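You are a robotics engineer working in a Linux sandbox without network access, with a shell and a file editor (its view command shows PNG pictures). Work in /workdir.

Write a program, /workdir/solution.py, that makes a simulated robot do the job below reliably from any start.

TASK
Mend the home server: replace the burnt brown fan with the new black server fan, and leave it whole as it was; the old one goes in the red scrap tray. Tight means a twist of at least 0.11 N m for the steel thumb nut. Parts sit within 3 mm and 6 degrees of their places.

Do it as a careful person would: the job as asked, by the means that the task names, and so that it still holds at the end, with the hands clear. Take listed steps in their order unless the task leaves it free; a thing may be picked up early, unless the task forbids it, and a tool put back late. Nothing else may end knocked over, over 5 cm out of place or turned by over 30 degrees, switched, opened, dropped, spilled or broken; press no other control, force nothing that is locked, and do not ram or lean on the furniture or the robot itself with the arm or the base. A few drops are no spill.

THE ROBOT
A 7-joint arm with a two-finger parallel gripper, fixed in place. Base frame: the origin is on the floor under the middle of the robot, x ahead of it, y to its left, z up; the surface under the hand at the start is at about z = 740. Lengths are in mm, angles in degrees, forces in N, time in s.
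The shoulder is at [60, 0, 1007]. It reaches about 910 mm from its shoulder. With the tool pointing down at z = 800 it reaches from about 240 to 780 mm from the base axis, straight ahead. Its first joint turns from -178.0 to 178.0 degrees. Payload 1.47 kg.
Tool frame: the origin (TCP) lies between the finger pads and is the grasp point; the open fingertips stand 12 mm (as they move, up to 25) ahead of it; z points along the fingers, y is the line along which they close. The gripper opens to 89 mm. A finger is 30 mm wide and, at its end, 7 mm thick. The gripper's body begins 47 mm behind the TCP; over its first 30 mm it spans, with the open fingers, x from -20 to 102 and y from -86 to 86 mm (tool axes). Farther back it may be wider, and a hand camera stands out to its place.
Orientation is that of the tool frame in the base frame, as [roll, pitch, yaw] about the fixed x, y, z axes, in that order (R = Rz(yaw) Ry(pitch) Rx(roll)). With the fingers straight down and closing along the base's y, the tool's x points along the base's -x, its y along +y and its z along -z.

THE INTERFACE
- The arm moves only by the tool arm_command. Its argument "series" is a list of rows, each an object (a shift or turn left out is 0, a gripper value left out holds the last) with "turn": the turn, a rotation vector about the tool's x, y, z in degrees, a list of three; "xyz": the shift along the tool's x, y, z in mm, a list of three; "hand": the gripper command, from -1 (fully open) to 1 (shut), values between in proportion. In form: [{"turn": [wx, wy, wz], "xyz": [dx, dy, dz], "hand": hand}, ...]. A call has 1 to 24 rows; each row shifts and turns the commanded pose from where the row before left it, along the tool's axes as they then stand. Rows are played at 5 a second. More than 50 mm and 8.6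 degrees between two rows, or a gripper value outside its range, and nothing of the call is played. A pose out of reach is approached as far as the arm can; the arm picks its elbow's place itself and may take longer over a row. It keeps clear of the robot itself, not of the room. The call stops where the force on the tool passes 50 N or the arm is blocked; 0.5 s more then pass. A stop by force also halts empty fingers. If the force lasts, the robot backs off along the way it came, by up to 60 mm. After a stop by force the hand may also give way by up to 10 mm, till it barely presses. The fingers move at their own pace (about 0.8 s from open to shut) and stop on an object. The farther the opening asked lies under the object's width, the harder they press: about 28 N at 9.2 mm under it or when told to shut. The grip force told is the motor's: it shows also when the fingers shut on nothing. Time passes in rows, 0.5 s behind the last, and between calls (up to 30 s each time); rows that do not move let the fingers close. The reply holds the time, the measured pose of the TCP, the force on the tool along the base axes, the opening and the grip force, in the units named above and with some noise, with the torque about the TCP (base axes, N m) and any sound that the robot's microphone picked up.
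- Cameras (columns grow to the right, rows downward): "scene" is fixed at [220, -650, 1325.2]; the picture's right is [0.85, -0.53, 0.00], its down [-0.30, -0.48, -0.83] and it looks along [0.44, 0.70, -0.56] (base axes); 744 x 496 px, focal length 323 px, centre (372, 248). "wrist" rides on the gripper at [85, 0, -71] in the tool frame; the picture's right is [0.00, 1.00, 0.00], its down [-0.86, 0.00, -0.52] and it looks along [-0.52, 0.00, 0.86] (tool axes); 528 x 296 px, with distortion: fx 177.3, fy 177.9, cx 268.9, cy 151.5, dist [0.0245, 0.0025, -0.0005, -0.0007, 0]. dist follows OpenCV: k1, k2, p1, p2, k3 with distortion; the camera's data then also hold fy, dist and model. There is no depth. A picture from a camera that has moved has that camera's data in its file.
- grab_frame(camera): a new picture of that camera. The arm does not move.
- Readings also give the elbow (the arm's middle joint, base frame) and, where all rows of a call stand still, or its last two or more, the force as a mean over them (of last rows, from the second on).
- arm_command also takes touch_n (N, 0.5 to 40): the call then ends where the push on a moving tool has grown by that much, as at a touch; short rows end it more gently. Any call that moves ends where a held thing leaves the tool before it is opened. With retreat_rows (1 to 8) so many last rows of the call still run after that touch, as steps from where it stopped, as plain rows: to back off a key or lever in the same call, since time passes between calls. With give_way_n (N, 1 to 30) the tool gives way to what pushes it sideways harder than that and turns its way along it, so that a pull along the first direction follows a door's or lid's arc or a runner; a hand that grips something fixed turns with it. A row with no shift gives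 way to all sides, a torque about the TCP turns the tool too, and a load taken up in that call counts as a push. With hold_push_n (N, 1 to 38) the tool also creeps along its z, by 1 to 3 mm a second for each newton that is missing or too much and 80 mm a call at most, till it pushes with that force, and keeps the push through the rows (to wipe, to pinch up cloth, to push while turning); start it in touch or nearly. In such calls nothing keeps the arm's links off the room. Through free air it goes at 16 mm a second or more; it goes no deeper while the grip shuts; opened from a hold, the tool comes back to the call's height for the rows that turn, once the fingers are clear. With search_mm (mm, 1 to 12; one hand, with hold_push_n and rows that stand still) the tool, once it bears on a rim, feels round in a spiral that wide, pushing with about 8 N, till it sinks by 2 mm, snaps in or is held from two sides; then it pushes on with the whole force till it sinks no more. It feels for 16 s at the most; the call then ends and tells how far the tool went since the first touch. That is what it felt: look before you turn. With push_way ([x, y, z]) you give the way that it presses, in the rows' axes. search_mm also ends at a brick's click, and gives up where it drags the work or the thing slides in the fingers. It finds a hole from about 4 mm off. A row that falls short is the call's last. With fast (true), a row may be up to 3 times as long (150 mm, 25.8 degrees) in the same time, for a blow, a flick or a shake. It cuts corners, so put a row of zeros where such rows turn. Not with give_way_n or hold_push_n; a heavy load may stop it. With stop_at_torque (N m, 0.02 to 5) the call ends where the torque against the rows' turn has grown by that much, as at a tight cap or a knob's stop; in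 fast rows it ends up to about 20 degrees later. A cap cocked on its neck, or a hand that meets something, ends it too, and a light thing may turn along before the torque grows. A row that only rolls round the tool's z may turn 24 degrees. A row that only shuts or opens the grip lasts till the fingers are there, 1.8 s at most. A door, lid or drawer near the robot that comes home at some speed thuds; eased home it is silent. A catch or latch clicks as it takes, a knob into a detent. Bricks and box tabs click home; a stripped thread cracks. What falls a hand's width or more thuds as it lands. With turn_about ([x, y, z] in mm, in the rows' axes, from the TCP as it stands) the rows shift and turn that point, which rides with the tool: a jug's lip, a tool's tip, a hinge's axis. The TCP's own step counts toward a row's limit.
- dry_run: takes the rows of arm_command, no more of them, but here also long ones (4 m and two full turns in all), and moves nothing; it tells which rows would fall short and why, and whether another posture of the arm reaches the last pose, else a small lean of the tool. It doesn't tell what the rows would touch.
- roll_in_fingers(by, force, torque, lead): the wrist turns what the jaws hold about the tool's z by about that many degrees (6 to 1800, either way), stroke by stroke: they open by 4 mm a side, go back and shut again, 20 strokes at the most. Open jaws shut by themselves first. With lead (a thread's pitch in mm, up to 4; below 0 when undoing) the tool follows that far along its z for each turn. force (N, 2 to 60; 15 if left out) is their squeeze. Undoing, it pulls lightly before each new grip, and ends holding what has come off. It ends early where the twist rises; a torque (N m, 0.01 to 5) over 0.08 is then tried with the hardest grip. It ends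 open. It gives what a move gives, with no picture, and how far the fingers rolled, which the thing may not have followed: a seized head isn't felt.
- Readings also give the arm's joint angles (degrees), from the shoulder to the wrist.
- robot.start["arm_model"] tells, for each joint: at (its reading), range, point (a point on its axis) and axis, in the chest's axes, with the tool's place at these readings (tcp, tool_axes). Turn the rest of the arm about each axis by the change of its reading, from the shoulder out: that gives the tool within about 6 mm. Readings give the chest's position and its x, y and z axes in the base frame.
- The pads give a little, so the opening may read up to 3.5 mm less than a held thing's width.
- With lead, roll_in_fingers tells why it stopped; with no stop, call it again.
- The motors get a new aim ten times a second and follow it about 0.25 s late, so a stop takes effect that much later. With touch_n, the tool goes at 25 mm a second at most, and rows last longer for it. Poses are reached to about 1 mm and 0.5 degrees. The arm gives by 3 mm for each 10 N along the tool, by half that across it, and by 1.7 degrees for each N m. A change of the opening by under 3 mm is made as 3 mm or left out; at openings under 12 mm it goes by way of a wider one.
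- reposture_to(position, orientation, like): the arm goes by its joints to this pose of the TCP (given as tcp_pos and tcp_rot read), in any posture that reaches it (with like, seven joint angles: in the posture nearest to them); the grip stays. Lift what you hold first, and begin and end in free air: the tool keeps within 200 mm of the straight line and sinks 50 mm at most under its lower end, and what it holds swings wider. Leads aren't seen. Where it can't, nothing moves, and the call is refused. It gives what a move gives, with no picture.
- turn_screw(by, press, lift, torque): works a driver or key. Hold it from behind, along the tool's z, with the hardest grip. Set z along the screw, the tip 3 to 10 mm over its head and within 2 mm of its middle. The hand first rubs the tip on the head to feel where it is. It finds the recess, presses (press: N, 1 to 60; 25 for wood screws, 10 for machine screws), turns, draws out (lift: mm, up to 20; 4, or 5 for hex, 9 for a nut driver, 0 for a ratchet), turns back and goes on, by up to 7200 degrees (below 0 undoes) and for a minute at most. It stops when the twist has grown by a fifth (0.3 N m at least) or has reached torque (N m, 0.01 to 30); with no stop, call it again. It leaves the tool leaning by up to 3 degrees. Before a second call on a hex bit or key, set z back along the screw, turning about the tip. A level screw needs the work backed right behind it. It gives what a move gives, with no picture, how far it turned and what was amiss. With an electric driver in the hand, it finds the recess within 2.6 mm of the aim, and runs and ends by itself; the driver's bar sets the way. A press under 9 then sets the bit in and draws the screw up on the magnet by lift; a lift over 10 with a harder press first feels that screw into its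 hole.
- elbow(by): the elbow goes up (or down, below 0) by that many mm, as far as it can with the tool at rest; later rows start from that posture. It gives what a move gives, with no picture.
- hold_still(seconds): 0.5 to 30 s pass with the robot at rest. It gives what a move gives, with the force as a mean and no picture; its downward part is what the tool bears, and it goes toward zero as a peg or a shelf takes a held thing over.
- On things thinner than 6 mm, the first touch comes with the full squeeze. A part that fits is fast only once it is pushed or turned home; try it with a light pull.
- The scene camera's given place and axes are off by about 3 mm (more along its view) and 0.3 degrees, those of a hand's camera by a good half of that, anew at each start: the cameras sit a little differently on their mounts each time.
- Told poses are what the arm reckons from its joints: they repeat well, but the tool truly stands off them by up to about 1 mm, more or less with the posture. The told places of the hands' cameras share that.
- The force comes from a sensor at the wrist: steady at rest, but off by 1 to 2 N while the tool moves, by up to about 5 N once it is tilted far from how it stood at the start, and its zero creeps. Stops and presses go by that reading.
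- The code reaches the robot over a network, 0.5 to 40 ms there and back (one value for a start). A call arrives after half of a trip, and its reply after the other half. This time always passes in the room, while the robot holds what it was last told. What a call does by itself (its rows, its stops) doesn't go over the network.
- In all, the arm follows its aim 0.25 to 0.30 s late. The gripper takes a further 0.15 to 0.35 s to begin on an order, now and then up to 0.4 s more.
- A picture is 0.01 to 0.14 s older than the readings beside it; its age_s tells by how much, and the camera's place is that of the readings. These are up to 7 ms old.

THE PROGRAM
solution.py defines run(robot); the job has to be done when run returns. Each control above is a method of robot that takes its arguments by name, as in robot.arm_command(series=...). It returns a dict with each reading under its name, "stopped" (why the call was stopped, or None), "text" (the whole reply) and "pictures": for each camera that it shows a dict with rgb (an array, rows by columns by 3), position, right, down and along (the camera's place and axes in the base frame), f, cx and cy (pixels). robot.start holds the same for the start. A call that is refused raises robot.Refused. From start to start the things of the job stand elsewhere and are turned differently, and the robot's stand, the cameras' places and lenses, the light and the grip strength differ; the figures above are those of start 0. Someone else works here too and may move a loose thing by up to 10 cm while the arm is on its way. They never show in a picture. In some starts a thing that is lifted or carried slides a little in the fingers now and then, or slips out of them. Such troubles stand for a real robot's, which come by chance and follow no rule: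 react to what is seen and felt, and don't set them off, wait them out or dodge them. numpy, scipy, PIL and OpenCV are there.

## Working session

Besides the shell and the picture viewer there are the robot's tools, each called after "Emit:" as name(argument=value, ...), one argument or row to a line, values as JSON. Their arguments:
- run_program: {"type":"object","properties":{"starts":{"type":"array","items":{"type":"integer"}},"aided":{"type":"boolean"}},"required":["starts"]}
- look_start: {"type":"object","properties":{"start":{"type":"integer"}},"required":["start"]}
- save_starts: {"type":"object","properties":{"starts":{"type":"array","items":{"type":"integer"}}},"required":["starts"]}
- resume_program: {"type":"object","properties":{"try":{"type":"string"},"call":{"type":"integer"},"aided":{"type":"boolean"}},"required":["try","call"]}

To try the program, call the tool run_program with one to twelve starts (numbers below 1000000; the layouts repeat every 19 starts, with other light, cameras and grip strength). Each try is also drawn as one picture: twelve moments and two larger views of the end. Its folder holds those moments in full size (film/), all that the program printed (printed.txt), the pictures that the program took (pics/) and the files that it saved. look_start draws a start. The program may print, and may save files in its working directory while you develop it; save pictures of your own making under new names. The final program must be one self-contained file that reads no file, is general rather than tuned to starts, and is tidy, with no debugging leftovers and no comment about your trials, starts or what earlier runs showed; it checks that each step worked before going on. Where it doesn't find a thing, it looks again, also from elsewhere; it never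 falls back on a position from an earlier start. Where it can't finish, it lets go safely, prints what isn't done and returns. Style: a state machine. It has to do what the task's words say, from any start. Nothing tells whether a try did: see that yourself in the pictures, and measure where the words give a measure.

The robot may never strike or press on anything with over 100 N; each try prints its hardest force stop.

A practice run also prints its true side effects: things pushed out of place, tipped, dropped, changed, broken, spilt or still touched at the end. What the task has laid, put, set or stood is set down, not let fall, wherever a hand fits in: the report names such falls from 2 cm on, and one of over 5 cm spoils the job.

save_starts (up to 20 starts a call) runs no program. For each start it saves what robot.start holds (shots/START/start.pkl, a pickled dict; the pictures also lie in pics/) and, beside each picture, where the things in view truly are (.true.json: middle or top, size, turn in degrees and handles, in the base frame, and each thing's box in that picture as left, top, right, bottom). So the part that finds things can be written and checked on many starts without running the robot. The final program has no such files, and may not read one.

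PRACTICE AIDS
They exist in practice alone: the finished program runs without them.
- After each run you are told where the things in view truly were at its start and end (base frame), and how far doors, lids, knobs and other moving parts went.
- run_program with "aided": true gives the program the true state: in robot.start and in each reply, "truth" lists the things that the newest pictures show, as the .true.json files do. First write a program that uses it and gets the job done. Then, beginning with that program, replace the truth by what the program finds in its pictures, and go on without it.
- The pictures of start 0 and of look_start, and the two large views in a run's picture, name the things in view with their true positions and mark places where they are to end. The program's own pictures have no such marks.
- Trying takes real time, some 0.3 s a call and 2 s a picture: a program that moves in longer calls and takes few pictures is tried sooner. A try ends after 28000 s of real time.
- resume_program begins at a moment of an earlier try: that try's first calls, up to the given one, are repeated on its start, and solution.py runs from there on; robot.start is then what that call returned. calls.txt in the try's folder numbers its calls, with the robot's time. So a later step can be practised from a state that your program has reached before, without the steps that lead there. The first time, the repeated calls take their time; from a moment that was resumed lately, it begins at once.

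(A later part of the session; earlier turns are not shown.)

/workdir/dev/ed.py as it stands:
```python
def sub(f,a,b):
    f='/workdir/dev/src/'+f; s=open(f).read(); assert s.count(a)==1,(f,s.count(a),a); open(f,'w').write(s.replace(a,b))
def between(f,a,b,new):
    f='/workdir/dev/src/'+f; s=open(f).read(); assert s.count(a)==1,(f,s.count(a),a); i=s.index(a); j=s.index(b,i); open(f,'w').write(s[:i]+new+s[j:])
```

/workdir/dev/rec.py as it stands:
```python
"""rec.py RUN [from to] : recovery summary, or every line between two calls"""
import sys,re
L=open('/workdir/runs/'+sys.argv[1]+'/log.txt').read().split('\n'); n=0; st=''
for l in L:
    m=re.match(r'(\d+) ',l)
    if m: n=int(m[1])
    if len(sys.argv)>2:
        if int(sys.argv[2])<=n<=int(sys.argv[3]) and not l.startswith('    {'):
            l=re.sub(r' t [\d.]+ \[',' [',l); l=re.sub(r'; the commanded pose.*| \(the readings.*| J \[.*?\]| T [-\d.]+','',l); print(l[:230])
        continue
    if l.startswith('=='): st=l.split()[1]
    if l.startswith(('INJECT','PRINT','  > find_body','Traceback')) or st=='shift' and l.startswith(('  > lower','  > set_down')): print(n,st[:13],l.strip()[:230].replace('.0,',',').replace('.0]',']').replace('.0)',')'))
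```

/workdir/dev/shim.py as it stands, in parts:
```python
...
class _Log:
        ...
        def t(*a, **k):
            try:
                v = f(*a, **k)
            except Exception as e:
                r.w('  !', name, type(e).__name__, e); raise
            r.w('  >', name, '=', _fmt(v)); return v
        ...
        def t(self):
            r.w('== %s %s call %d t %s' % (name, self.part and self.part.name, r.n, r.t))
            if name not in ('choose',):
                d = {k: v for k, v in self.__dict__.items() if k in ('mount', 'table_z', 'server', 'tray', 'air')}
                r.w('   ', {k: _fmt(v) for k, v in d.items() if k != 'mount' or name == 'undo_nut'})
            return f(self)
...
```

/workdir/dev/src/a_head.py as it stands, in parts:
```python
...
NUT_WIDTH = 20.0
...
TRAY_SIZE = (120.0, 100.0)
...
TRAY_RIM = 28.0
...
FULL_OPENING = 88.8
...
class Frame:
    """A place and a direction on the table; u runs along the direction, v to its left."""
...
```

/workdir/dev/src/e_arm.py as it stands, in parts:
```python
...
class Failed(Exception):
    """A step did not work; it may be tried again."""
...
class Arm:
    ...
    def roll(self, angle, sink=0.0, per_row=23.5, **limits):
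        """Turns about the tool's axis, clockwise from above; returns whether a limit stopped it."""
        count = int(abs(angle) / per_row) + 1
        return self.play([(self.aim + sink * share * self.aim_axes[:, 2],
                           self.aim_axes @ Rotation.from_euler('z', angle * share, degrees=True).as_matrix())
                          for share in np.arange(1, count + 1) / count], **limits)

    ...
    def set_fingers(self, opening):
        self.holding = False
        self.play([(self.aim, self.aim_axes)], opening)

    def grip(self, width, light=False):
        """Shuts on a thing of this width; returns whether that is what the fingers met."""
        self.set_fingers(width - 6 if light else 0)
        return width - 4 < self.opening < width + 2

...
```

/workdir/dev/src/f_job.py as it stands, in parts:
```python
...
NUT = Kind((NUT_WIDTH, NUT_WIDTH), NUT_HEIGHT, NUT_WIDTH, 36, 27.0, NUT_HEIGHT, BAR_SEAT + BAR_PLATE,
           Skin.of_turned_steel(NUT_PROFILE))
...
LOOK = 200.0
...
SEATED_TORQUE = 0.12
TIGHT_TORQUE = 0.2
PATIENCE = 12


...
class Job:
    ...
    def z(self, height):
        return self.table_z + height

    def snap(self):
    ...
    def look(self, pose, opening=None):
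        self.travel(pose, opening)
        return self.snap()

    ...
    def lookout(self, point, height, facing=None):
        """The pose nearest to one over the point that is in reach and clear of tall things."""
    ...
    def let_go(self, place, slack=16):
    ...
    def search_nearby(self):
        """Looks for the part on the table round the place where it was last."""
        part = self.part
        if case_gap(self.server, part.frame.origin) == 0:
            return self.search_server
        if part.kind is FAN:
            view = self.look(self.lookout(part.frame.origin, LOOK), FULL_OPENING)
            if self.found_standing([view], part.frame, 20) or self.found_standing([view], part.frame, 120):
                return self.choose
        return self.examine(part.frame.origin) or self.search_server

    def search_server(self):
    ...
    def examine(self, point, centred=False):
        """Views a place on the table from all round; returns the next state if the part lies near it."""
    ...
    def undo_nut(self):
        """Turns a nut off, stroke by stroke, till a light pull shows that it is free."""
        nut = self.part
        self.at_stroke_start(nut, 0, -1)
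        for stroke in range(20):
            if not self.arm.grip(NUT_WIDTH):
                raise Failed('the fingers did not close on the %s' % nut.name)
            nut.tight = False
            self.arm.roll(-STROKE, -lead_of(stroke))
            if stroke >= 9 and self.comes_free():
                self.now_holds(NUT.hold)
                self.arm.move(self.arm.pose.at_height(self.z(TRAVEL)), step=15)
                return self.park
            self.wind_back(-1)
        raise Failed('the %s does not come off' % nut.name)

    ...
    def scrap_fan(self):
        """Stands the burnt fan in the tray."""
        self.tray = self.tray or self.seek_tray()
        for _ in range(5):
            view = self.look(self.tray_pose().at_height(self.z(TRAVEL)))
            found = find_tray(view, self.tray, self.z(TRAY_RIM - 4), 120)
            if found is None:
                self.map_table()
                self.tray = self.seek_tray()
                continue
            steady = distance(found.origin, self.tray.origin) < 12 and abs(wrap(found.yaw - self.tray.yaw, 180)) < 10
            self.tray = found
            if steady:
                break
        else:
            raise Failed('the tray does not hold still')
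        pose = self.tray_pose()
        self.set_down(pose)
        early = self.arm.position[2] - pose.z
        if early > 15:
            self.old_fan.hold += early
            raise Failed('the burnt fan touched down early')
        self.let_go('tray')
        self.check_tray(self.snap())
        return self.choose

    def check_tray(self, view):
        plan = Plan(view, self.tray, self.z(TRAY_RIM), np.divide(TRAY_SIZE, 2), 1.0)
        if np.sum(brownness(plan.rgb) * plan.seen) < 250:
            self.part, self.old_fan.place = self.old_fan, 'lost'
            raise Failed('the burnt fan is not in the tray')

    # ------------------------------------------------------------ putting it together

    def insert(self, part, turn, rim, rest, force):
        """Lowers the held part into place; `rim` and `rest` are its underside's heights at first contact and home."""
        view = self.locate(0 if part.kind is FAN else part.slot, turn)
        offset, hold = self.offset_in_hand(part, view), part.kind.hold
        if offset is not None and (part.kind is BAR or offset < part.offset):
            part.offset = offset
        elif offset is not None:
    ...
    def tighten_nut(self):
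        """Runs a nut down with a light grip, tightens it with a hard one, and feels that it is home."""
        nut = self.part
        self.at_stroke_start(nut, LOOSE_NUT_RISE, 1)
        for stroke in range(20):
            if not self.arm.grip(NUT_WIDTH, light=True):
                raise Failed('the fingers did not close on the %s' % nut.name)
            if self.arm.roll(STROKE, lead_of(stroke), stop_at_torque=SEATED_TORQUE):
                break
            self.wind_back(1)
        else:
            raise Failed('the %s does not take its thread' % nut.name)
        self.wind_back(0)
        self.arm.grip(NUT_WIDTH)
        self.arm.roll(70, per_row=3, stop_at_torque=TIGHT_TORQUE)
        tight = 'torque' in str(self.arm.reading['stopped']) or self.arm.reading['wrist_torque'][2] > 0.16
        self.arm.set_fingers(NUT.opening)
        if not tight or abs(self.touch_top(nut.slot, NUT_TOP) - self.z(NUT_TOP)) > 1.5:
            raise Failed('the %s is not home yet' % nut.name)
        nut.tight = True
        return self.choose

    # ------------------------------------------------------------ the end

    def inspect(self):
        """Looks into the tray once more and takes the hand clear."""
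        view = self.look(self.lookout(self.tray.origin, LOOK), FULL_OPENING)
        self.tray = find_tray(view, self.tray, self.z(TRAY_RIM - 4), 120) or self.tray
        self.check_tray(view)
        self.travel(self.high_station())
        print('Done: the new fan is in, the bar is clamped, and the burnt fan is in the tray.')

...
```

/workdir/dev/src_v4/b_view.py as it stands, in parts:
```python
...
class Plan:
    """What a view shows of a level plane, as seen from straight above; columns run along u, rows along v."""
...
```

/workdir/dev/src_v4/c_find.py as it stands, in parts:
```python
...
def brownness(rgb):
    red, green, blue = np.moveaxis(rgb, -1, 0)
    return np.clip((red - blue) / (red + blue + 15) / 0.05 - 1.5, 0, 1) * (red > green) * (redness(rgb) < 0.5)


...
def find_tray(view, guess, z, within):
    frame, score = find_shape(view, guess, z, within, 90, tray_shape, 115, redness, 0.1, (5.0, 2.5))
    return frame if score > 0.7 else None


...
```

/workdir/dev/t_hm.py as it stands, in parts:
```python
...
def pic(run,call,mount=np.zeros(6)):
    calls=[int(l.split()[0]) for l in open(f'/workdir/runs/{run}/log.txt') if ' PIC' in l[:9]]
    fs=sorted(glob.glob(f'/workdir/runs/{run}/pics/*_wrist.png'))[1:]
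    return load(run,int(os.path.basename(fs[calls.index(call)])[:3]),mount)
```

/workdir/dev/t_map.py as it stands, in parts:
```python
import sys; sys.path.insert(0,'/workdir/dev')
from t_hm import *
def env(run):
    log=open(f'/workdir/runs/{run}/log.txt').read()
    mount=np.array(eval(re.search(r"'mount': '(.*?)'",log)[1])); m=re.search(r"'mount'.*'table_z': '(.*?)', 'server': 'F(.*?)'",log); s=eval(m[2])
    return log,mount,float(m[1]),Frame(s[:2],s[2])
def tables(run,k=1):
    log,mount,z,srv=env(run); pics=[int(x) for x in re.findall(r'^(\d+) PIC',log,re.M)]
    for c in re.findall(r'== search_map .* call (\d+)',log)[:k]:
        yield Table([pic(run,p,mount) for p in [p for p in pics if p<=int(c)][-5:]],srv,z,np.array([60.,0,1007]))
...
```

```bash
cd /workdir; python dev/rec.py 019_start109 222 229 | cut -c1-190;  python dev/rec.py 019_start109 247 262 | cut -c1-190; grep -n "tray" runs/019_start105/log.txt | grep PIC | cut -c1-220;  grep -n "tray" runs/019_start109/log.txt | grep PIC | cut -c1-220
```

```text
222 arm_ 6 {'touch_n': 6} [438.0, 343.1, 790.0] [179.9, 0.0, 125.5] F [-0.1, -0.4, 0.7] w 44.1 0.0 e [0.3, -0.0, -0.1] 
223 arm_ 1  [438.0, 343.1, 790.0] [179.8, 0.0, 125.5] F [-0.1, -0.4, 0.8] w 27.9 28.1 e [0.3, -0.0, -0.1] 
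224 PIC burnt brown fan [438, 344, 765] y-55.0 t0
  > find_fan = F(438.6,344.1,-54.70)
  > offset_in_hand = 0.43
225 arm_ 7 {'touch_n': 10} [437.6, 343.0, 810.0] [179.8, 0.0, 125.5] F [-0.2, -0.4, 0.3] w 27.9 28.0 e [-0.1, -0.1, -0.1] 
226 arm_ 5  [437.7, 343.5, 859.9] [179.8, 0.0, 125.5] F [0.0, -0.3, 0.4] w 27.9 28.3 e [0.0, 0.4, -0.2] 
== scrap_fan burnt fan call 226 t 386.8
  > tray_pose = P(242.2,578.9,789.1,f138.9,l0,t0)
227 arm_ 14  [315.9, 490.3, 859.4] [-179.9, 0.2, 133.6] F [0.0, -0.2, 0.9] w 0.0 22.5 e [73.7, -88.7, -0.7] stopped in row 9: the held thing left the tool
PRINT scrap_fan: the burnt fan slipped
== recover burnt fan call 227 t 389.1
== search_nearby burnt fan call 227 t 389.1
228 arm_ 4  [315.4, 491.0, 940.4] [-179.9, 0.1, 152.3] F [-0.1, 0.1, 0.5] w 88.7 0.0 e [-0.2, 0.3, 0.3] 
229 PIC burnt brown fan [327, 537, 754] y-176.0 t90 ; red scrap tray [230, 584, 754] y-45.0 t0
  > find_fan = None
  > spot = None
  > find_fan = F(432.5,491.5,124.39)
  > spot = None
247 PIC 
  > find_body = B(325.9,538.1,753.3 tilt80 x[-0.03, 1.0, 0.05] z[-0.98, -0.04, 0.17]) [0.7036100417653829] true [([327.0, 537.0, 754.0], -176.0, 90)]
  > find_fan = None
  > spot = None
  > find_fan = None
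  > spot = None
  > find_fan = None
  > spot = None
  > find_fan = None
  > spot = None
== shift burnt fan call 247 t 417.2
  > lower_round P(326.5,522.1,771.8,f92.1,l0,t0) 56.0
248 arm_ 11  [326.5, 521.8, 821.5] [180.0, -0.2, 92.0] F [0.0, 0.0, 0.9] w 55.7 0.0 e [0.0, -0.3, -0.3] 
249 arm_ 13 {'touch_n': 6} [326.5, 522.1, 771.4] [-179.9, -0.2, 92.0] F [-0.2, -0.2, 1.2] w 55.7 0.0 e [0.0, 0.1, -0.4] 
250 arm_ 1  [326.5, 521.9, 771.5] [-179.9, -0.2, 92.0] F [-0.1, -0.2, 0.9] w 40.1 28.2 e [0.0, -0.1, -0.3] 
251 arm_ 7 {'touch_n': 10} [326.5, 521.7, 791.7] [180.0, -0.2, 92.0] F [-0.3, 0.1, 0.7] w 40.1 28.1 e [0.0, -0.4, -0.1] 
252 arm_ 5  [326.4, 521.8, 859.9] [-179.9, -0.2, 92.0] F [-0.2, 0.0, 0.3] w 40.1 27.9 e [-0.1, -0.3, -0.2] 
== scrap_fan burnt fan call 252 t 435.6
  > tray_pose = P(242.2,578.9,775.8,f138.9,l0,t0)
253 arm_ 7  [242.2, 578.8, 860.2] [179.7, -0.1, 138.6] F [-0.2, -0.2, 0.4] w 40.1 27.8 e [0.0, -0.2, 0.1] 
254 PIC burnt brown fan [231, 589, 843] y-132.0 t90
  > find_tray = F(229.8,584.4,-44.84)
  > tray_pose = P(229.8,584.4,775.8,f135.2,l0,t0)
255 arm_ 2  [229.8, 584.2, 860.2] [180.0, -0.1, 135.2] F [-0.3, -0.3, 0.4] w 40.1 28.2 e [-0.0, -0.2, 0.1] 
256 PIC burnt brown fan [218, 595, 843] y-135.0 t90
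  > find_tray = F(229.2,585.2,-44.84)
  > tray_pose = P(229.2,585.2,775.8,f135.2,l0,t0)
  > set_down P(229.2,585.2,775.8,f135.2,l0,t0)
257 arm_ 4  [229.1, 585.5, 805.7] [180.0, -0.1, 135.2] F [0.1, -0.1, 0.4] w 40.1 27.9 e [-0.1, 0.3, -0.1] 
258 arm_ 24 {'touch_n': 3} [228.7, 585.5, 775.7] [180.0, -0.1, 135.2] F [-0.4, -0.3, 1.5] w 40.1 28.0 e [-0.4, 0.3, 16.4] stopped in row 18: the force on the tool changed by as much as was a
259 arm_ 1  [228.7, 585.5, 775.7] [180.0, -0.1, 135.2] F [-0.3, -0.4, 1.0] w 56.0 0.0 e [-0.5, 0.3, 0.0] 
260 arm_ 6  [228.6, 584.9, 860.6] [180.0, -0.1, 135.2] F [-0.1, 0.1, 1.0] w 56.0 0.0 e [-0.6, -0.3, 0.5] 
261 PIC burnt brown fan [218, 596, 758] y-135.0 t90
== memorise burnt fan call 261 t 447.8
262 arm_ 11  [438.0, 342.9, 859.5] [-179.9, -0.1, 125.3] F [-0.4, 0.2, 1.0] w 88.7 0.1 e [0.3, -0.2, -0.6] 
10:5 PIC red scrap tray [187, 570, 754] y-35.0 t0
289:213 PIC grey kit tray [-243, 784, 755] y-35.0 t0
503:333 PIC steel thumb nut [290, 479, 746] y-172.0 t180 ; burnt brown fan [185, 572, 764] y-35.0 t0 ; red scrap tray [184, 572, 754] y-34.0 t0
14:8 PIC red scrap tray [242, 576, 754] y-41.0 t0
327:229 PIC burnt brown fan [327, 537, 754] y-176.0 t90 ; red scrap tray [230, 584, 754] y-45.0 t0
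```

```bash
cd /workdir; grep -ho "heard: [a-z, ]*" runs/01[5-9]*/log.txt | sort | uniq -c; grep -h "'stop_at_torque': 0.2" runs/01[89]*/log.txt | sed -E 's/.* T ([-0-9.]+) w ([0-9.]+) ([0-9.]+) .*\] ?(stopped in row [0-9]+)?.*/\1 \3 \4/' | sort -n | awk '{printf "%s/%s/r%s  ",$1,$2,$6} END{print ""}'
```

```text
      6 heard: thud
      3 heard: thud 
      2 heard: thud, thud
-0.16/27.5/r5  -0.15/27.8/r14  -0.15/28.1/r15  -0.15/28.1/r19  -0.15/28.2/r20  -0.15/28.5/r11  -0.14/27.7/r23  -0.14/28.4/r15  -0.13/27.4/r9  -0.13/27.8/r10  -0.13/28.2/r10  -0.12/27.7/r15  -0.11/27.5/r8  -0.11/27.6/r6  -0.11/27.7/r3  -0.1/27.6/r20  -0.1/27.8/r12  -0.09/27.3/r7  -0.09/27.7/r13  -0.09/27.9/r9  -0.09/28.0/r4  -0.08/27.9/r16  -0.07/27.5/r14  -0.07/27.7/r15  -0.07/27.7/r22  -0.07/27.8/r15  -0.06/27.7/r15  -0.06/27.8/r12  -0.06/27.9/r8  -0.06/28.2/r12  -0.06/28.3/r3  -0.05/27.8/r7  -0.05/27.9/r5  -0.04/27.8/r4  -0.03/27.9/r13  -0.02/27.9/r3  -0.02/28.0/r14  0.0/27.6/r15  0.0/28.1/r4  0.02/27.5/r18  0.03/27.5/r4  0.04/27.8/r11  0.2/28.2/r  
```

```bash
cd /workdir; for r in 019_start104 019_start113; do grep -h -B7 -A2 "'stop_at_torque': 0.2" runs/$r/log.txt | sed -E 's/ J \[[^]]*\]//' | cut -c1-330; echo; done; cat dev/exp_nut.py | head -50
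```

```text
398 arm_ 1  t 680.2 [415.6, 433.1, 815.8] [-180.0, 0.2, -49.5] F [-0.1, -0.1, 0.1] T 0.01 w 30.4 0.0 e [0.5, 0.1, 0.7] 
399 arm_ 9  t 682.6 [414.8, 433.3, 815.3] [179.7, 0.0, 151.1] F [-0.2, -0.2, -0.1] T 0.01 w 30.4 0.1 e [-0.3, 0.3, 0.2] 
400 arm_ 1  t 684.0 [415.0, 432.6, 815.3] [179.9, 0.0, 150.6] F [-1.3, -2.4, 0.9] T 0.02 w 20.1 23.6 e [-0.1, -0.4, 0.2] 
401 arm_ 9 {'stop_at_torque': 0.12} t 685.0 [414.5, 433.1, 815.2] [-179.9, 0.0, 143.1] F [-1.0, 0.4, 0.1] T -0.04 w 19.6 23.0 e [-0.6, 0.1, 0.5] stopped in row 2: the torque grew by the amount asked; the commanded pose is now the measured one
402 arm_ 1  t 686.1 [415.5, 432.7, 815.1] [-179.9, 0.0, 143.2] F [0.0, -0.2, -0.1] T 0.0 w 29.6 0.0 e [1.0, -0.4, -0.1] 
403 arm_ 4  t 687.5 [415.3, 432.6, 814.8] [-179.9, 0.1, 50.4] F [0.2, -0.1, -0.2] T 0.02 w 29.6 0.1 e [0.8, -0.5, -0.4] 
404 arm_ 1  t 688.9 [415.5, 432.5, 814.9] [-179.9, 0.1, 50.4] F [0.8, -1.0, 0.4] T -0.02 w 19.6 28.1 e [1.0, -0.6, -0.3] 
405 arm_ 24 {'stop_at_torque': 0.2} t 694.2 [415.5, 432.5, 814.8] [179.9, 0.1, 19.7] F [0.3, -0.2, -0.1] T -0.06 w 18.4 27.8 e [1.0, -0.6, -0.4] stopped in row 12: the torque grew by the amount asked; the commanded pose is now the measured one
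406 arm_ 1  t 695.4 [415.5, 432.5, 814.8] [179.9, 0.1, 20.3] F [0.0, -0.2, -0.1] T 0.01 w 35.5 0.1 e [0.0, 0.0, 0.0] 
407 arm_ 3  t 696.6 [414.5, 433.6, 859.1] [179.9, 0.1, 20.3] F [-0.1, -0.1, 0.0] T 0.0 w 0.0 22.4 e [-0.6, 0.6, -0.4] 
--
470 arm_ 1  t 807.9 [550.6, 314.8, 816.0] [-179.7, 0.2, -67.3] F [-0.1, -0.2, 0.0] T 0.01 w 29.9 0.1 e [-0.1, 0.5, 0.5] 
471 arm_ 9  t 810.2 [550.4, 313.7, 815.9] [180.0, 0.2, 133.0] F [-0.1, -0.1, -0.3] T 0.01 w 29.9 0.0 e [-0.3, -0.6, 0.4] 
472 arm_ 1  t 812.4 [551.2, 314.0, 816.0] [179.8, -0.2, 133.0] F [1.9, 1.9, -0.1] T 0.03 w 19.2 16.2 e [0.5, -0.3, 0.5] 
473 arm_ 9 {'stop_at_torque': 0.12} t 815.2 [550.8, 314.4, 815.6] [-179.9, -0.1, -27.5] F [1.1, 0.1, 0.2] T -0.04 w 18.9 15.1 e [0.1, 0.1, 0.5] stopped in row 8: the torque grew by the amount asked; the commanded pose is now the measured one
474 arm_ 1  t 816.4 [550.0, 314.8, 815.5] [-179.9, -0.1, -27.0] F [0.1, 0.0, -0.1] T 0.0 w 29.9 0.1 e [-0.8, 0.4, -0.1] 
475 arm_ 3  t 817.6 [550.6, 314.5, 815.8] [180.0, -0.2, 33.1] F [0.1, -0.2, 0.0] T 0.01 w 29.9 0.1 e [-0.2, 0.1, 0.2] 
476 arm_ 1  t 818.8 [550.6, 314.3, 815.8] [180.0, -0.2, 33.0] F [0.6, -1.2, 0.1] T 0.04 w 19.6 27.9 e [-0.2, -0.1, 0.2] 
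477 arm_ 24 {'stop_at_torque': 0.2} t 823.8 [550.3, 314.5, 815.7] [179.9, -0.3, -5.2] F [0.3, 0.1, 0.1] T -0.12 w 18.4 27.7 e [-0.5, 0.1, 0.1] stopped in row 15: the torque grew by the amount asked; the commanded pose is now the measured one
478 arm_ 1  t 825.0 [550.3, 314.5, 815.7] [179.9, -0.3, -4.7] F [0.2, -0.2, 0.1] T 0.01 w 35.5 0.1 e [0.0, 0.0, 0.0] 
479 arm_ 3  t 826.2 [550.6, 314.9, 859.9] [179.9, -0.3, -4.7] F [0.1, -0.2, 0.0] T 0.01 w 0.0 23.0 e [-0.1, 0.6, 0.4] 

316 arm_ 1  t 515.9 [406.1, 359.4, 816.3] [179.9, 0.0, -53.8] F [-0.8, 0.3, 0.5] T 0.01 w 29.5 0.0 e [0.3, 0.2, 0.1] 
317 arm_ 9  t 518.2 [406.1, 359.3, 816.1] [-179.8, -0.2, 146.2] F [-0.3, 0.4, 0.6] T 0.01 w 29.5 0.0 e [0.3, 0.1, -0.1] 
318 arm_ 1  t 519.8 [405.9, 359.1, 816.2] [180.0, 0.2, 146.3] F [-0.4, 0.2, 0.3] T 0.01 w 19.9 17.0 e [0.1, -0.1, -0.0] 
319 arm_ 9 {'stop_at_torque': 0.12} t 520.8 [405.9, 359.0, 816.1] [-179.9, 0.2, 124.7] F [0.1, 0.2, 0.3] T -0.02 w 19.2 15.2 e [0.1, -0.2, 0.3] stopped in row 3: the torque grew by the amount asked; the commanded pose is now the measured one
320 arm_ 1  t 521.7 [405.7, 359.2, 816.2] [-179.9, 0.2, 124.7] F [-0.7, 0.3, 0.4] T 0.0 w 29.5 0.1 e [-0.2, 0.2, 0.1] 
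321 arm_ 4  t 523.0 [405.9, 359.2, 816.1] [179.9, 0.1, 46.3] F [-0.8, 0.4, 0.4] T 0.02 w 29.5 0.0 e [0.0, 0.2, 0.0] 
322 arm_ 1  t 524.3 [405.6, 359.6, 816.4] [180.0, 0.0, 46.3] F [-1.5, 1.4, 0.7] T 0.01 w 19.9 27.9 e [-0.3, 0.6, 0.3] 
323 arm_ 24 {'stop_at_torque': 0.2} t 530.5 [405.8, 359.5, 816.4] [-180.0, 0.1, 2.4] F [-0.7, 0.5, 0.4] T -0.08 w 18.5 27.9 e [-0.1, 0.5, 0.3] stopped in row 16: the torque grew by the amount asked; the commanded pose is now the measured one
324 arm_ 1  t 531.9 [405.8, 359.5, 816.4] [-180.0, 0.1, 2.9] F [-0.6, 0.4, 0.5] T 0.01 w 35.5 0.2 e [0.0, 0.0, 0.0] 
325 arm_ 3  t 533.0 [405.5, 359.1, 861.0] [-180.0, 0.0, 2.9] F [-0.6, 0.3, 0.2] T 0.0 w 0.0 23.0 e [-0.3, -0.1, 0.4] 
--
410 arm_ 1  t 675.5 [495.5, 203.4, 816.8] [-180.0, 0.0, -74.6] F [-0.5, 0.6, 0.2] T 0.02 w 30.0 0.1 e [-0.3, 0.3, 0.2] 
411 arm_ 9  t 677.8 [495.6, 203.3, 816.8] [179.8, 0.1, 125.5] F [-0.4, 0.9, 0.1] T 0.01 w 30.0 0.1 e [-0.2, 0.2, 0.2] 
412 arm_ 1  t 679.9 [495.7, 202.9, 816.6] [179.8, 0.1, 125.3] F [-0.3, 0.7, 0.3] T 0.0 w 19.9 17.0 e [-0.1, -0.2, 0.0] 
413 arm_ 9 {'stop_at_torque': 0.12} t 683.3 [495.4, 203.5, 816.4] [-179.9, 0.1, -60.4] F [-0.4, 1.0, 0.3] T -0.06 w 18.5 15.6 e [-0.4, 0.4, 0.2] stopped in row 9: the torque grew by the amount asked; the commanded pose is now the measured one
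414 arm_ 1  t 684.4 [495.4, 203.5, 816.4] [-179.9, 0.1, -60.4] F [-0.3, 0.7, 0.3] T 0.01 w 30.0 0.1 e [0.0, 0.0, 0.0] 
415 arm_ 4  t 685.7 [495.2, 203.6, 816.5] [179.8, 0.0, 25.5] F [-0.3, 0.5, 0.5] T 0.01 w 30.0 0.1 e [-0.2, 0.1, 0.1] 
416 arm_ 1  t 686.8 [495.5, 203.2, 816.6] [-179.9, -0.2, 25.2] F [-0.2, -0.2, 0.8] T 0.06 w 18.7 27.8 e [0.1, -0.3, 0.2] 
417 arm_ 24 {'stop_at_torque': 0.2} t 693.6 [495.4, 203.3, 816.5] [-179.9, -0.2, -25.0] F [-0.4, 0.7, 0.5] T 0.02 w 18.7 27.5 e [0.0, -0.2, 0.1] stopped in row 18: the torque grew by the amount asked; the commanded pose is now the measured one
418 arm_ 1  t 694.9 [495.4, 203.3, 816.4] [-179.9, -0.2, -25.0] F [-0.3, 0.6, 0.4] T 0.0 w 36.0 0.0 e [0.0, 0.0, -0.1] 
419 arm_ 3  t 696.1 [495.7, 203.0, 861.1] [-179.9, -0.2, -25.0] F [-0.2, 0.7, 0.3] T 0.01 w 0.0 23.0 e [-0.1, -0.1, 0.5] 


_DROP = {'*': 0}
def _experiment(r, rng):
    _park = Job.park
    def truth(j, near):
        c = [np.array(t['centre']) for t in r.now if 'thumb nut' in t['name'] and 'centre' in t and t['centre'][2] < 785]
        t = [t for t in r.now if 'thumb nut' in t['name'] and 'centre' in t and t['centre'][2] < 785]
        return t[-1]
    def pack(vs): return [(v.picture, v.clear) for v in vs]
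    def park(j):
        _park(j); part = j.part; axes = np.eye(3); data = []
        _ps = Job.plan_shift; last = {}
        def ps(self):
            last['g'], last['goal'] = v = _ps(self); return v
        Job.plan_shift = ps
        point = part.frame.origin
        for k in range(9):
            part.place = 'lost'
            p = point + rng.uniform(-35, 35, 2)
            far = j.survey(Frame(p, j.arm.bearing(p) - 90), TRAVEL)
            t = truth(j, point); c = np.array(t['centre'], float)
            close = [j.look(j.lookout(c[:2], 72, j.arm.bearing(c) + tw), 60) for tw in (-100, 0, 100)]
            r.w('PRINT sample', k, t['centre'], t['yaw'], t['tilt'], 'pred', axes[:, 2].round(2))
            data.append(dict(far=pack(far), close=pack(close), truth=t, axes=axes, point=p))
            with open('nuts.pkl', 'wb') as f:
                _pk.dump(dict(data=data, table=pack(j.table.views), server=(j.server.origin, j.server.yaw), z=j.table_z, mount=j.mount, tray=(j.tray.origin, j.tray.yaw)), f)
            if t['tilt'] < 30: axes = np.eye(3)
            elif t['tilt'] > 150: axes = np.diag([1., -1, -1])
            else: axes = Rotation.from_euler('ZY', (heading(axes[:, 2]), 90), degrees=True).as_matrix()
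            want = -1 if k % 4 < 2 else 1
            Job.slant = lambda self, a: np.degrees(np.arccos(np.clip(want * a[2, 2], -1, 1)))
            part.body = Body(c, axes)
            j.shift()
            if j.arm.contorted() or k == 5: r.w('PRINT unwind', j.arm.contorted()); j.unwind()
            axes = last['goal'].axes @ last['g'].axes; point = last['goal'].point
        return None
    Job.park = park
```

```bash
cd /workdir; cat > solution.py <<'E'
import numpy as np
def yaw(robot,p):
    l=robot.grab_frame(camera='wrist')
    return [(t['yaw'],t['centre'][2]) for t in l.get('truth') or [] if 'nut' in t['name'] and 'centre' in t and np.hypot(t['centre'][0]-p[0],t['centre'][1]-p[1])<20]
def run(robot):
    p=robot.start['tcp_pos']; print('nut',yaw(robot,p))
    l=robot.arm_command(series=[{'hand':1}]); print('grip',l['tcp_rot'][2],l['wrist_torque'][2],l['grip_width'],yaw(robot,p))
    for way,n in ((-1,40),(1,70)):
        out=[]
        for i in range(n):
            l=robot.arm_command(series=[{'turn':[0,0,way*(1 if i<12 or way>0 else 2)]}])
            out.append('%.0f:%.2f/%.1f'%(l['tcp_rot'][2],l['wrist_torque'][2],l['grip_width']))
            if i%10==9: out.append(str(yaw(robot,p)))
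            if abs(l['wrist_torque'][2])>0.3: break
        print(way,' '.join(out))
    robot.arm_command(series=[{'hand':0}]); print(yaw(robot,p))
E
```

```text
(no output)
```

Emit:
resume_program(
  try="019_start104",
  call=406,
  aided=true,
)

```text
start 104: the program ran to its end; ended at 786 s after 126 calls; force stops 0; side effects: none; picture: runs/020_start104/film.png
truly, at the start (base frame, mm): open home server middle [497.0, 390.0, 770.0], turned -41.0 degrees; black server fan middle [445.0, 408.0, 765.0], turned -41.0 degrees; black server fan middle [623.0, 180.0, 760.0], turned 41.0 degrees; black server fan middle [523.0, 340.0, 765.0], turned -41.0 degrees; blue fan bar middle [484.0, 374.0, 793.0], turned -41.0 degrees; steel thumb nut middle [416.0, 433.0, 794.0], turned -41.0 degrees; steel thumb nut middle [552.0, 316.0, 794.0], turned -41.0 degrees; burnt brown fan middle [484.0, 374.0, 765.0], turned -41.0 degrees; red scrap tray top [307.0, 601.0, 744.0], turned -47.0 degrees
truly, at the end (base frame, mm): open home server middle [497.0, 390.0, 770.0], turned -41.0 degrees; black server fan middle [444.0, 408.0, 765.0], turned -40.0 degrees; black server fan middle [484.0, 375.0, 765.0], turned -41.0 degrees; black server fan middle [523.0, 340.0, 765.0], turned -41.0 degrees; blue fan bar middle [483.0, 374.0, 793.0], turned -41.0 degrees; steel thumb nut middle [416.0, 433.0, 794.0], turned 41.0 degrees; steel thumb nut middle [640.0, 260.0, 746.0], turned -3.0 degrees; burnt brown fan middle [307.0, 601.0, 764.0], turned -47.0 degrees; red scrap tray top [307.0, 601.0, 744.0], turned -47.0 degrees; red scrap tray middle [307.0, 601.0, 754.0], turned -47.0 degrees; server leaflet middle [648.0, 564.0, 883.0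], turned -48.0 degrees
nut [(43.0, 794.0)]
grip 20.3 0.01 18.4 [(43.0, 794.0)]
-1 21:-0.09/18.4 22:-0.10/18.4 23:-0.04/18.4 24:-0.04/18.4 25:-0.04/18.4 26:-0.02/18.4 27:-0.03/18.4 28:-0.09/18.4 29:-0.03/18.4 30:-0.02/18.4 [(53.0, 794.0)] 31:-0.04/18.4 32:-0.02/18.4 34:-0.03/18.4 36:-0.02/18.4 38:-0.04/18.4 40:-0.02/18.4 42:-0.02/18.4 44:-0.02/18.4 46:-0.02/18.4 48:-0.02/18.4 [(71.0, 794.0)] 50:-0.02/18.4 52:-0.01/18.4 54:-0.02/18.4 56:-0.01/18.4 58:-0.01/18.4 60:-0.02/18.4 62:-0.01/18.4 64:-0.01/18.4 66:-0.01/18.4 68:-0.01/18.4 [(90.0, 794.0)] 70:-0.01/18.4 72:-0.01/18.4 74:-0.01/18.4 76:-0.01/18.4 78:-0.01/18.4 80:-0.01/18.4 82:0.00/18.4 84:0.00/18.4 86:-0.01/18.4 88:-0.01/18.4 [(111.0, 794.0)]
1 87:0.03/18.4 86:0.03/18.4 85:0.02/18.4 84:0.03/18.4 83:0.03/18.4 82:0.03/18.4 81:0.03/18.4 80:0.03/18.4 79:0.03/18.4 78:0.04/18.4 [(101.0, 794.0)] 77:0.03/18.4 76:0.03/18.4 75:0.04/18.4 74:0.03/18.4 73:0.03/18.4 72:0.02/18.4 71:0.03/18.4 70:0.04/18.4 69:0.04/18.4 68:0.03/18.4 [(91.0, 794.0)] 67:0.04/18.4 66:0.03/18.4 65:0.03/18.4 64:0.03/18.4 63:0.03/18.4 62:0.03/18.4 61:0.03/18.4 60:0.03/18.4 59:0.03/18.4 58:0.03/18.4 [(81.0, 794.0)] 57:0.04/18.4 56:0.04/18.4 55:0.04/18.4 54:0.04/18.4 53:0.05/18.4 52:0.03/18.4 51:0.04/18.4 50:0.04/18.4 49:0.05/18.4 48:0.04/18.4 [(71.0, 794.0)] 47:0.04/18.4 46:0.05/18.4 45:0.05/18.4 44:0.05/18.4 43:0.06/18.4 42:0.05/18.4 41:0.05/18.4 40:0.05/18.4 39:0.05/18.4 38:0.06/18.4 [(61.0, 794.0)] 37:0.11/18.4 36:0.06/18.4 35:0.04/18.4 34:0.07/18.4 33:0.07/18.4 32:0.05/18.4 31:0.09/18.4 30:0.08/18.4 29:0.08/18.4 28:0.07/18.4 [(51.0, 794.0)] 27:0.14/18.4 26:0.07/18.4 25:0.08/18.4 24:0.13/18.4 23:0.15/18.4 22:0.09/18.4 21:0.16/18.4 20:0.10/18.4 19:0.13/18.4 18:0.12/18.4 [(41.0, 794.0)]
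[(41.0, 794.0)]
```

```bash
cd /workdir; cat > solution.py <<'E'
import numpy as np
def yaw(robot,p):
    l=robot.grab_frame(camera='wrist')
    return [t['yaw'] for t in l.get('truth') or [] if 'nut' in t['name'] and 'centre' in t and np.hypot(t['centre'][0]-p[0],t['centre'][1]-p[1])<20]
def run(robot):
    p=robot.start['tcp_pos']; print('nut',yaw(robot,p))
    l=robot.arm_command(series=[{'hand':1}]); print('grip',l['tcp_rot'][2],l['wrist_torque'][2],l['grip_width'],yaw(robot,p))
    for thr in (0.08,0.11,0.14,0.17,0.2,0.23,0.26,0.3,0.35,0.4,0.45,0.5,0.6):
        robot.arm_command(series=[{'hand':0.3}]); l=robot.arm_command(series=[{'hand':1}]); t0=l['wrist_torque'][2]
        for k in range(3):
            l=robot.arm_command(series=[{'turn':[0,0,0.5]}]*24,stop_at_torque=max(thr-l['wrist_torque'][2],0.02))
            if l['stopped']: break
        print(thr,'t0',t0,'k',k,l['tcp_rot'][2],l['wrist_torque'][2],l['grip_width'],yaw(robot,p),l['stopped'],[x for x in l['text'].split('\n') if 'heard' in x])
    robot.arm_command(series=[{'hand':0}]); print(yaw(robot,p))
E
grep -n -A14 "== undo_nut left" runs/019_start104/log.txt | cut -c1-150
```

```text
81:== undo_nut left nut call 47 t 74.3
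82-    {'mount': '[-0.03, -0.26, 0.36, 0.23, -0.69, 3.22]', 'table_z': '739.50', 'server': 'F(483.3,374.0,-40.70)', 'tray': 'F(306.5,603.1,-46.09)', '
83-48 elbo 0 {'by': 100} t 75.7 [480.2, 325.3, 889.8] [-180.0, 0.0, -40.7] F [-0.2, 0.1, -0.1] T 0.0 w 88.7 0.1 J [-19, 7, 54, 74] e [-0.4, 0.4, 0.3] 
84-49 arm_ 23  t 80.9 [415.6, 432.9, 859.4] [179.9, 0.0, 139.4] F [-0.2, 0.0, -0.2] T 0.0 w 60.0 0.0 J [11, -6, 52, -85] e [0.5, 0.2, -0.1] 
85-50 arm_ 1  t 81.7 [415.7, 433.0, 859.4] [179.9, 0.0, 139.3] F [-0.3, 0.0, -0.1] T 0.0 w 60.0 0.0 J [11, -6, 52, -85] e [0.6, 0.3, -0.1] 
86-51 PIC 
87-  > like = (F(483.6,374.0,-40.74),0.74)
88-  > find_nut = [415.3, 432.83]
89-  > lower_round P(415.4,432.8,814.5,f-49.4,l0,t0) 36
90-52 arm_ 20  t 86.5 [415.5, 432.8, 859.5] [-179.9, 0.1, -25.1] F [-0.2, 0.1, -0.1] T 0.0 w 36.0 0.1 J [-14, 8, 52, 71] e [0.1, 0.1, -0.0] 
91-53 arm_ 5  t 88.1 [415.3, 432.8, 836.7] [179.9, 0.0, -49.6] F [0.0, 0.2, -0.1] T 0.0 w 36.0 0.0 J [-17, 10, 50, 94] e [-0.1, 0.0, 0.2] 
92-54 arm_ 6 {'touch_n': 6} t 89.9 [414.7, 432.8, 814.0] [179.9, 0.0, -49.5] F [-0.1, 0.1, -0.1] T 0.0 w 36.0 0.2 J [-17, 11, 47, 93] e [-0.7, 0.0, -0
93-55 arm_ 1  t 91.3 [414.8, 433.1, 814.2] [179.9, 0.0, -49.5] F [-0.3, 0.3, 0.0] T -0.01 w 19.6 27.9 J [-17, 11, 47, 93] e [-0.6, 0.3, -0.3] 
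94-56 arm_ 9  t 93.7 [415.7, 432.4, 814.8] [180.0, 0.1, 150.8] F [-1.4, -2.6, 0.5] T -0.02 w 19.6 28.0 J [18, -12, 47, -92] e [0.3, -0.4, -0.1] 
95-57 arm_ 1  t 94.9 [415.2, 432.9, 815.3] [-180.0, 0.1, 150.6] F [-0.1, 0.0, -0.2] T 0.0 w 29.6 0.1 J [18, -12, 47, -92] e [-0.2, 0.1, 0.4] 
```

Emit:
resume_program(
  try="019_start104",
  call=406,
  aided=true,
)

```text
start 104: the program ran to its end; ended at 853 s after 68 calls; force stops 0; side effects: none; picture: runs/021_start104/film.png
truly, at the start (base frame, mm): open home server middle [497.0, 390.0, 770.0], turned -41.0 degrees; black server fan middle [445.0, 408.0, 765.0], turned -41.0 degrees; black server fan middle [623.0, 180.0, 760.0], turned 41.0 degrees; black server fan middle [523.0, 340.0, 765.0], turned -41.0 degrees; blue fan bar middle [484.0, 374.0, 793.0], turned -41.0 degrees; steel thumb nut middle [416.0, 433.0, 794.0], turned -41.0 degrees; steel thumb nut middle [552.0, 316.0, 794.0], turned -41.0 degrees; burnt brown fan middle [484.0, 374.0, 765.0], turned -41.0 degrees; red scrap tray top [307.0, 601.0, 744.0], turned -47.0 degrees
truly, at the end (base frame, mm): open home server middle [497.0, 390.0, 770.0], turned -41.0 degrees; black server fan middle [444.0, 408.0, 765.0], turned -41.0 degrees; black server fan middle [484.0, 374.0, 765.0], turned -41.0 degrees; black server fan middle [523.0, 340.0, 765.0], turned -41.0 degrees; blue fan bar middle [483.0, 374.0, 793.0], turned -41.0 degrees; steel thumb nut middle [416.0, 433.0, 794.0], turned -4.0 degrees; steel thumb nut middle [640.0, 260.0, 746.0], turned -3.0 degrees; burnt brown fan middle [307.0, 601.0, 764.0], turned -47.0 degrees; red scrap tray top [307.0, 601.0, 744.0], turned -47.0 degrees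; red scrap tray middle [307.0, 601.0, 754.0], turned -47.0 degrees; server leaflet middle [648.0, 564.0, 883.0], turned -48.0 degrees
nut [43.0]
grip 20.3 0.01 18.4 [43.0]
0.08 t0 0.01 k 0 20.0 0.0 18.4 [43.0] stopped in row 2: the torque grew by the amount asked; the commanded pose is now the measured one []
0.11 t0 0.01 k 0 19.7 -0.05 18.4 [42.0] stopped in row 3: the torque grew by the amount asked; the commanded pose is now the measured one []
0.14 t0 0.01 k 0 19.4 -0.05 18.4 [42.0] stopped in row 3: the torque grew by the amount asked; the commanded pose is now the measured one []
0.17 t0 0.02 k 0 18.8 -0.05 18.4 [42.0] stopped in row 4: the torque grew by the amount asked; the commanded pose is now the measured one []
0.2 t0 0.01 k 0 18.0 -0.04 18.4 [41.0] stopped in row 4: the torque grew by the amount asked; the commanded pose is now the measured one []
0.23 t0 0.01 k 0 14.9 -0.01 18.4 [38.0] stopped in row 8: the torque grew by the amount asked; the commanded pose is now the measured one []
0.26 t0 0.02 k 0 11.0 -0.06 18.4 [35.0] stopped in row 10: the torque grew by the amount asked; the commanded pose is now the measured one []
0.3 t0 0.01 k 1 -1.1 -0.02 18.9 [24.0] stopped in row 3: the torque grew by the amount asked; the commanded pose is now the measured one []
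0.35 t0 0.03 k 2 -36.7 0.08 20.1 [10.0] None []
0.4 t0 0.01 k 2 -61.3 0.05 18.9 [9.0] stopped in row 3: the torque grew by the amount asked; the commanded pose is now the measured one []
0.45 t0 0.01 k 2 -97.0 0.11 19.6 [2.0] None []
0.5 t0 0.05 k 2 -133.1 0.22 20.1 [-3.0] None []
0.6 t0 -0.01 k 2 -166.6 0.25 18.9 [-4.0] None []
[-4.0]
```

```bash
cd /workdir; cat > solution.py <<'E'
import numpy as np
def yaw(robot,p):
    l=robot.grab_frame(camera='wrist')
    return [t['yaw'] for t in l.get('truth') or [] if 'nut' in t['name'] and 'centre' in t and np.hypot(t['centre'][0]-p[0],t['centre'][1]-p[1])<20]
def probe(robot,p,way,thrs):
    out=[]
    for thr in thrs:
        robot.arm_command(series=[{'hand':0.3}]); l=robot.arm_command(series=[{'hand':1}]); t0=l['wrist_torque'][2]
        l=robot.arm_command(series=[{'turn':[0,0,0.3*way]}]*16,stop_at_torque=thr)
        out.append((thr,t0,l['grip_width'],yaw(robot,p),str(l['stopped'])[:17]))
        if not l['stopped']: break
    print(way,out)
def run(robot):
    p=robot.start['tcp_pos']; print('nut',yaw(robot,p))
    if robot.start['time_s']>300:
        l=robot.arm_command(series=[{'hand':1}])
        l=robot.arm_command(series=[{'turn':[0,0,1]}]*24,stop_at_torque=0.28); print(l['stopped'],l['wrist_torque'],yaw(robot,p))
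    probe(robot,p,-1,(0.05,0.07,0.09,0.11,0.13,0.15,0.17,0.19,0.21,0.24,0.27))
    robot.arm_command(series=[{'hand':0}]); print(yaw(robot,p))
E
```

```text
(no output)
```

Emit:
resume_program(
  try="019_start104",
  call=406,
  aided=true,
)

```text
start 104: the program ran to its end; ended at 732 s after 30 calls; force stops 0; side effects: none; picture: runs/022_start104/film.png
truly, at the start (base frame, mm): open home server middle [497.0, 390.0, 770.0], turned -41.0 degrees; black server fan middle [445.0, 408.0, 765.0], turned -41.0 degrees; black server fan middle [623.0, 180.0, 760.0], turned 41.0 degrees; black server fan middle [523.0, 340.0, 765.0], turned -41.0 degrees; blue fan bar middle [484.0, 374.0, 793.0], turned -41.0 degrees; steel thumb nut middle [416.0, 433.0, 794.0], turned -41.0 degrees; steel thumb nut middle [552.0, 316.0, 794.0], turned -41.0 degrees; burnt brown fan middle [484.0, 374.0, 765.0], turned -41.0 degrees; red scrap tray top [307.0, 601.0, 744.0], turned -47.0 degrees
truly, at the end (base frame, mm): open home server middle [497.0, 390.0, 770.0], turned -41.0 degrees; black server fan middle [444.0, 408.0, 765.0], turned -41.0 degrees; black server fan middle [484.0, 375.0, 765.0], turned -40.0 degrees; black server fan middle [523.0, 340.0, 765.0], turned -41.0 degrees; blue fan bar middle [484.0, 374.0, 793.0], turned -41.0 degrees; steel thumb nut middle [416.0, 433.0, 794.0], turned 35.0 degrees; steel thumb nut middle [640.0, 260.0, 746.0], turned -3.0 degrees; burnt brown fan middle [307.0, 601.0, 764.0], turned -47.0 degrees; red scrap tray top [307.0, 601.0, 744.0], turned -47.0 degrees; red scrap tray middle [307.0, 601.0, 754.0], turned -47.0 degrees; server leaflet middle [648.0, 564.0, 883.0], turned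 -48.0 degrees
nut [43.0]
stopped in row 17: the torque grew by the amount asked; the commanded pose is now the measured one [-0.02, -0.02, -0.08] [29.0]
-1 [(0.05, 0.05, 18.4, [30.0], 'stopped in row 3:'), (0.07, 0.02, 18.4, [30.0], 'stopped in row 4:'), (0.09, 0.0, 18.4, [30.0], 'stopped in row 4:'), (0.11, -0.01, 18.4, [30.0], 'stopped in row 4:'), (0.13, 0.01, 18.4, [31.0], 'stopped in row 4:'), (0.15, 0.01, 18.4, [35.0], 'None')]
[35.0]
```

Emit:
resume_program(
  try="019_start104",
  call=54,
  aided=true,
)

```text
start 104: the program ran to its end; ended at 107 s after 15 calls; force stops 0; side effects: none; picture: runs/023_start104/film.png
truly, at the start (base frame, mm): open home server middle [497.0, 390.0, 770.0], turned -41.0 degrees; black server fan middle [445.0, 408.0, 765.0], turned -41.0 degrees; black server fan middle [623.0, 180.0, 760.0], turned 41.0 degrees; black server fan middle [523.0, 340.0, 765.0], turned -41.0 degrees; blue fan bar middle [484.0, 374.0, 793.0], turned -41.0 degrees; steel thumb nut middle [416.0, 433.0, 794.0], turned -41.0 degrees; steel thumb nut middle [552.0, 316.0, 794.0], turned -41.0 degrees; burnt brown fan middle [484.0, 374.0, 765.0], turned -41.0 degrees; red scrap tray top [307.0, 601.0, 744.0], turned -47.0 degrees
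truly, at the end (base frame, mm): open home server middle [497.0, 390.0, 770.0], turned -41.0 degrees; black server fan middle [445.0, 408.0, 765.0], turned -41.0 degrees; black server fan middle [623.0, 180.0, 760.0], turned 41.0 degrees; black server fan middle [523.0, 340.0, 765.0], turned -41.0 degrees; blue fan bar middle [484.0, 374.0, 793.0], turned -41.0 degrees; steel thumb nut middle [416.0, 433.0, 794.0], turned -35.0 degrees; steel thumb nut middle [552.0, 316.0, 794.0], turned -41.0 degrees; burnt brown fan middle [484.0, 374.0, 765.0], turned -41.0 degrees; red scrap tray top [307.0, 601.0, 744.0], turned -47.0 degrees; red scrap tray middle [307.0, 601.0, 754.0], turned -47.0 degrees; server leaflet middle [648.0, 564.0, 883.0], turned -48.0 degrees
nut [-41.0]
-1 [(0.05, -0.03, 19.6, [-40.0], 'stopped in row 3:'), (0.07, -0.02, 19.6, [-40.0], 'stopped in row 4:'), (0.09, -0.02, 19.6, [-35.0], 'None')]
[-35.0]
```

```bash
cd /workdir/dev; cat > /tmp/e5.py <<'E'
import sys; sys.path.insert(0,'/workdir/dev')
from ed import *
F='f_job.py'
sub(F,"""        self.arm.grip(NUT_WIDTH)
        self.arm.roll(70, per_row=3, stop_at_torque=TIGHT_TORQUE)
        tight = 'torque' in str(self.arm.reading['stopped']) or self.arm.reading['wrist_torque'][2] > 0.16
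        self.arm.set_fingers(NUT.opening)
        if not tight or abs(""","""        withstood = [self.twist_to(TIGHT_TORQUE, 70), self.twist_to(FIRM_TORQUE, 23)]
        if not any(withstood) or abs(""")
sub(F,"""        nut.tight = True
        return self.choose
""","""        nut.tight = True
        return self.choose

    def twist_to(self, torque, angle):
        \"\"\"Turns the nut slowly with a hard grip, by that angle at most; returns whether it withstood the torque.\"\"\"
        self.arm.grip(NUT_WIDTH)
        self.arm.roll(angle, per_row=angle / 23.5, stop_at_torque=torque)
        withstood = 'torque' in str(self.arm.reading['stopped']) or self.arm.reading['wrist_torque'][2] > 0.8 * torque
        self.arm.set_fingers(NUT.opening)
        return withstood
""")
sub(F,"TIGHT_TORQUE = 0.2\n","TIGHT_TORQUE = 0.2\nFIRM_TORQUE = 0.27\n")
sub(F,"""        self.let_go('tray')
        self.check_tray(self.snap())
        return self.choose
""","""        self.let_go('tray')
        return self.check_tray
""")
between(F,"    def check_tray(self, view):","    # ------------------------------------------------------------ putting it together",'''    def fan_in_tray(self):
        view = self.look(self.lookout(self.tray.origin, LOOK), FULL_OPENING)
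        self.tray = find_tray(view, self.tray, self.z(TRAY_RIM - 4), 120) or self.tray
        plan = Plan(view, self.tray, self.z(TRAY_RIM), np.divide(TRAY_SIZE, 2), 1.0)
        return np.sum(brownness(plan.rgb) * plan.seen) > 250

    def check_tray(self):
        if not self.fan_in_tray():
            self.part, self.old_fan.place = self.old_fan, 'lost'
            raise Failed('the burnt fan is not in the tray')
        return self.choose

''')
sub(F,"""        view = self.look(self.lookout(self.tray.origin, LOOK), FULL_OPENING)
        self.tray = find_tray(view, self.tray, self.z(TRAY_RIM - 4), 120) or self.tray
        self.check_tray(view)
""","""        self.check_tray()
""")
sub(F,"""        return self.examine(part.frame.origin) or self.search_server
""","""        state = self.examine(part.frame.origin)
        if state is None and part is self.old_fan and self.fan_in_tray():
            part.place = 'tray'
            return self.choose
        return state or self.search_server
""")
E
python /tmp/e5.py; python names.py
python - <<'E'
import sys; sys.path.insert(0,'/workdir/dev')
from t_map import *
for run in sorted(glob.glob('/workdir/runs/01[89]*')):
    run=os.path.basename(run); log,m,z,srv=env(run)
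    pics=[int(x) for x in re.findall(r'^(\d+) PIC',log,re.M)]
    if '== inspect' not in log: continue
    t=eval(re.findall(r'find_tray = F(\(.*?\))',log)[-1]); tray=Frame(t[:2],t[2])
    def br(v):
        plan=Plan(v,tray,z+TRAY_RIM,np.divide(TRAY_SIZE,2),1.0); return int(np.sum(brownness(plan.rgb)*plan.seen))
    print(run,'with',br(pic(run,pics[-1],m)),'empty',[br(v) for v in next(tables(run)).views])
E
```

```text
unused: []
self attrs missing: set()
long lines: 0
018_start100 with 5664 empty [1759, 2198, 558, 396, 499]
018_start101 with 1603 empty [469, 854, 539, 499, 625]
018_start74 with 1360 empty [714, 733, 401, 421, 360]
018_start75 with 1671 empty [577, 734, 549, 76, 520]
018_start80 with 2695 empty [1492, 1178, 570, 431, 565]
018_start87 with 5344 empty [1769, 1933, 732, 323, 604]
018_start90 with 1790 empty [473, 585, 396, 119, 446]
018_start94 with 1635 empty [565, 669, 522, 36, 514]
018_start97 with 1349 empty [446, 590, 461, 62, 497]
019_start104 with 1703 empty [910, 962, 558, 130, 613]
019_start105 with 1751 empty [655, 662, 538, 114, 533]
019_start106 with 1302 empty [721, 722, 403, 192, 457]
019_start107 with 3277 empty [1303, 1252, 506, 389, 450]
019_start108 with 1547 empty [716, 651, 597, 15, 519]
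019_start109 with 4486 empty [960, 940, 499, 67, 503]
019_start110 with 1554 empty [836, 951, 583, 38, 489]
019_start111 with 7380 empty [5204, 6014, 2993, 393, 743]
019_start112 with 1541 empty [1149, 1180, 620, 394, 533]
019_start113 with 1430 empty [599, 666, 529, 52, 525]
019_start114 with 2683 empty [1469, 1503, 535, 80, 493]
019_start115 with 4179 empty [1372, 1267, 604, 476, 579]
```

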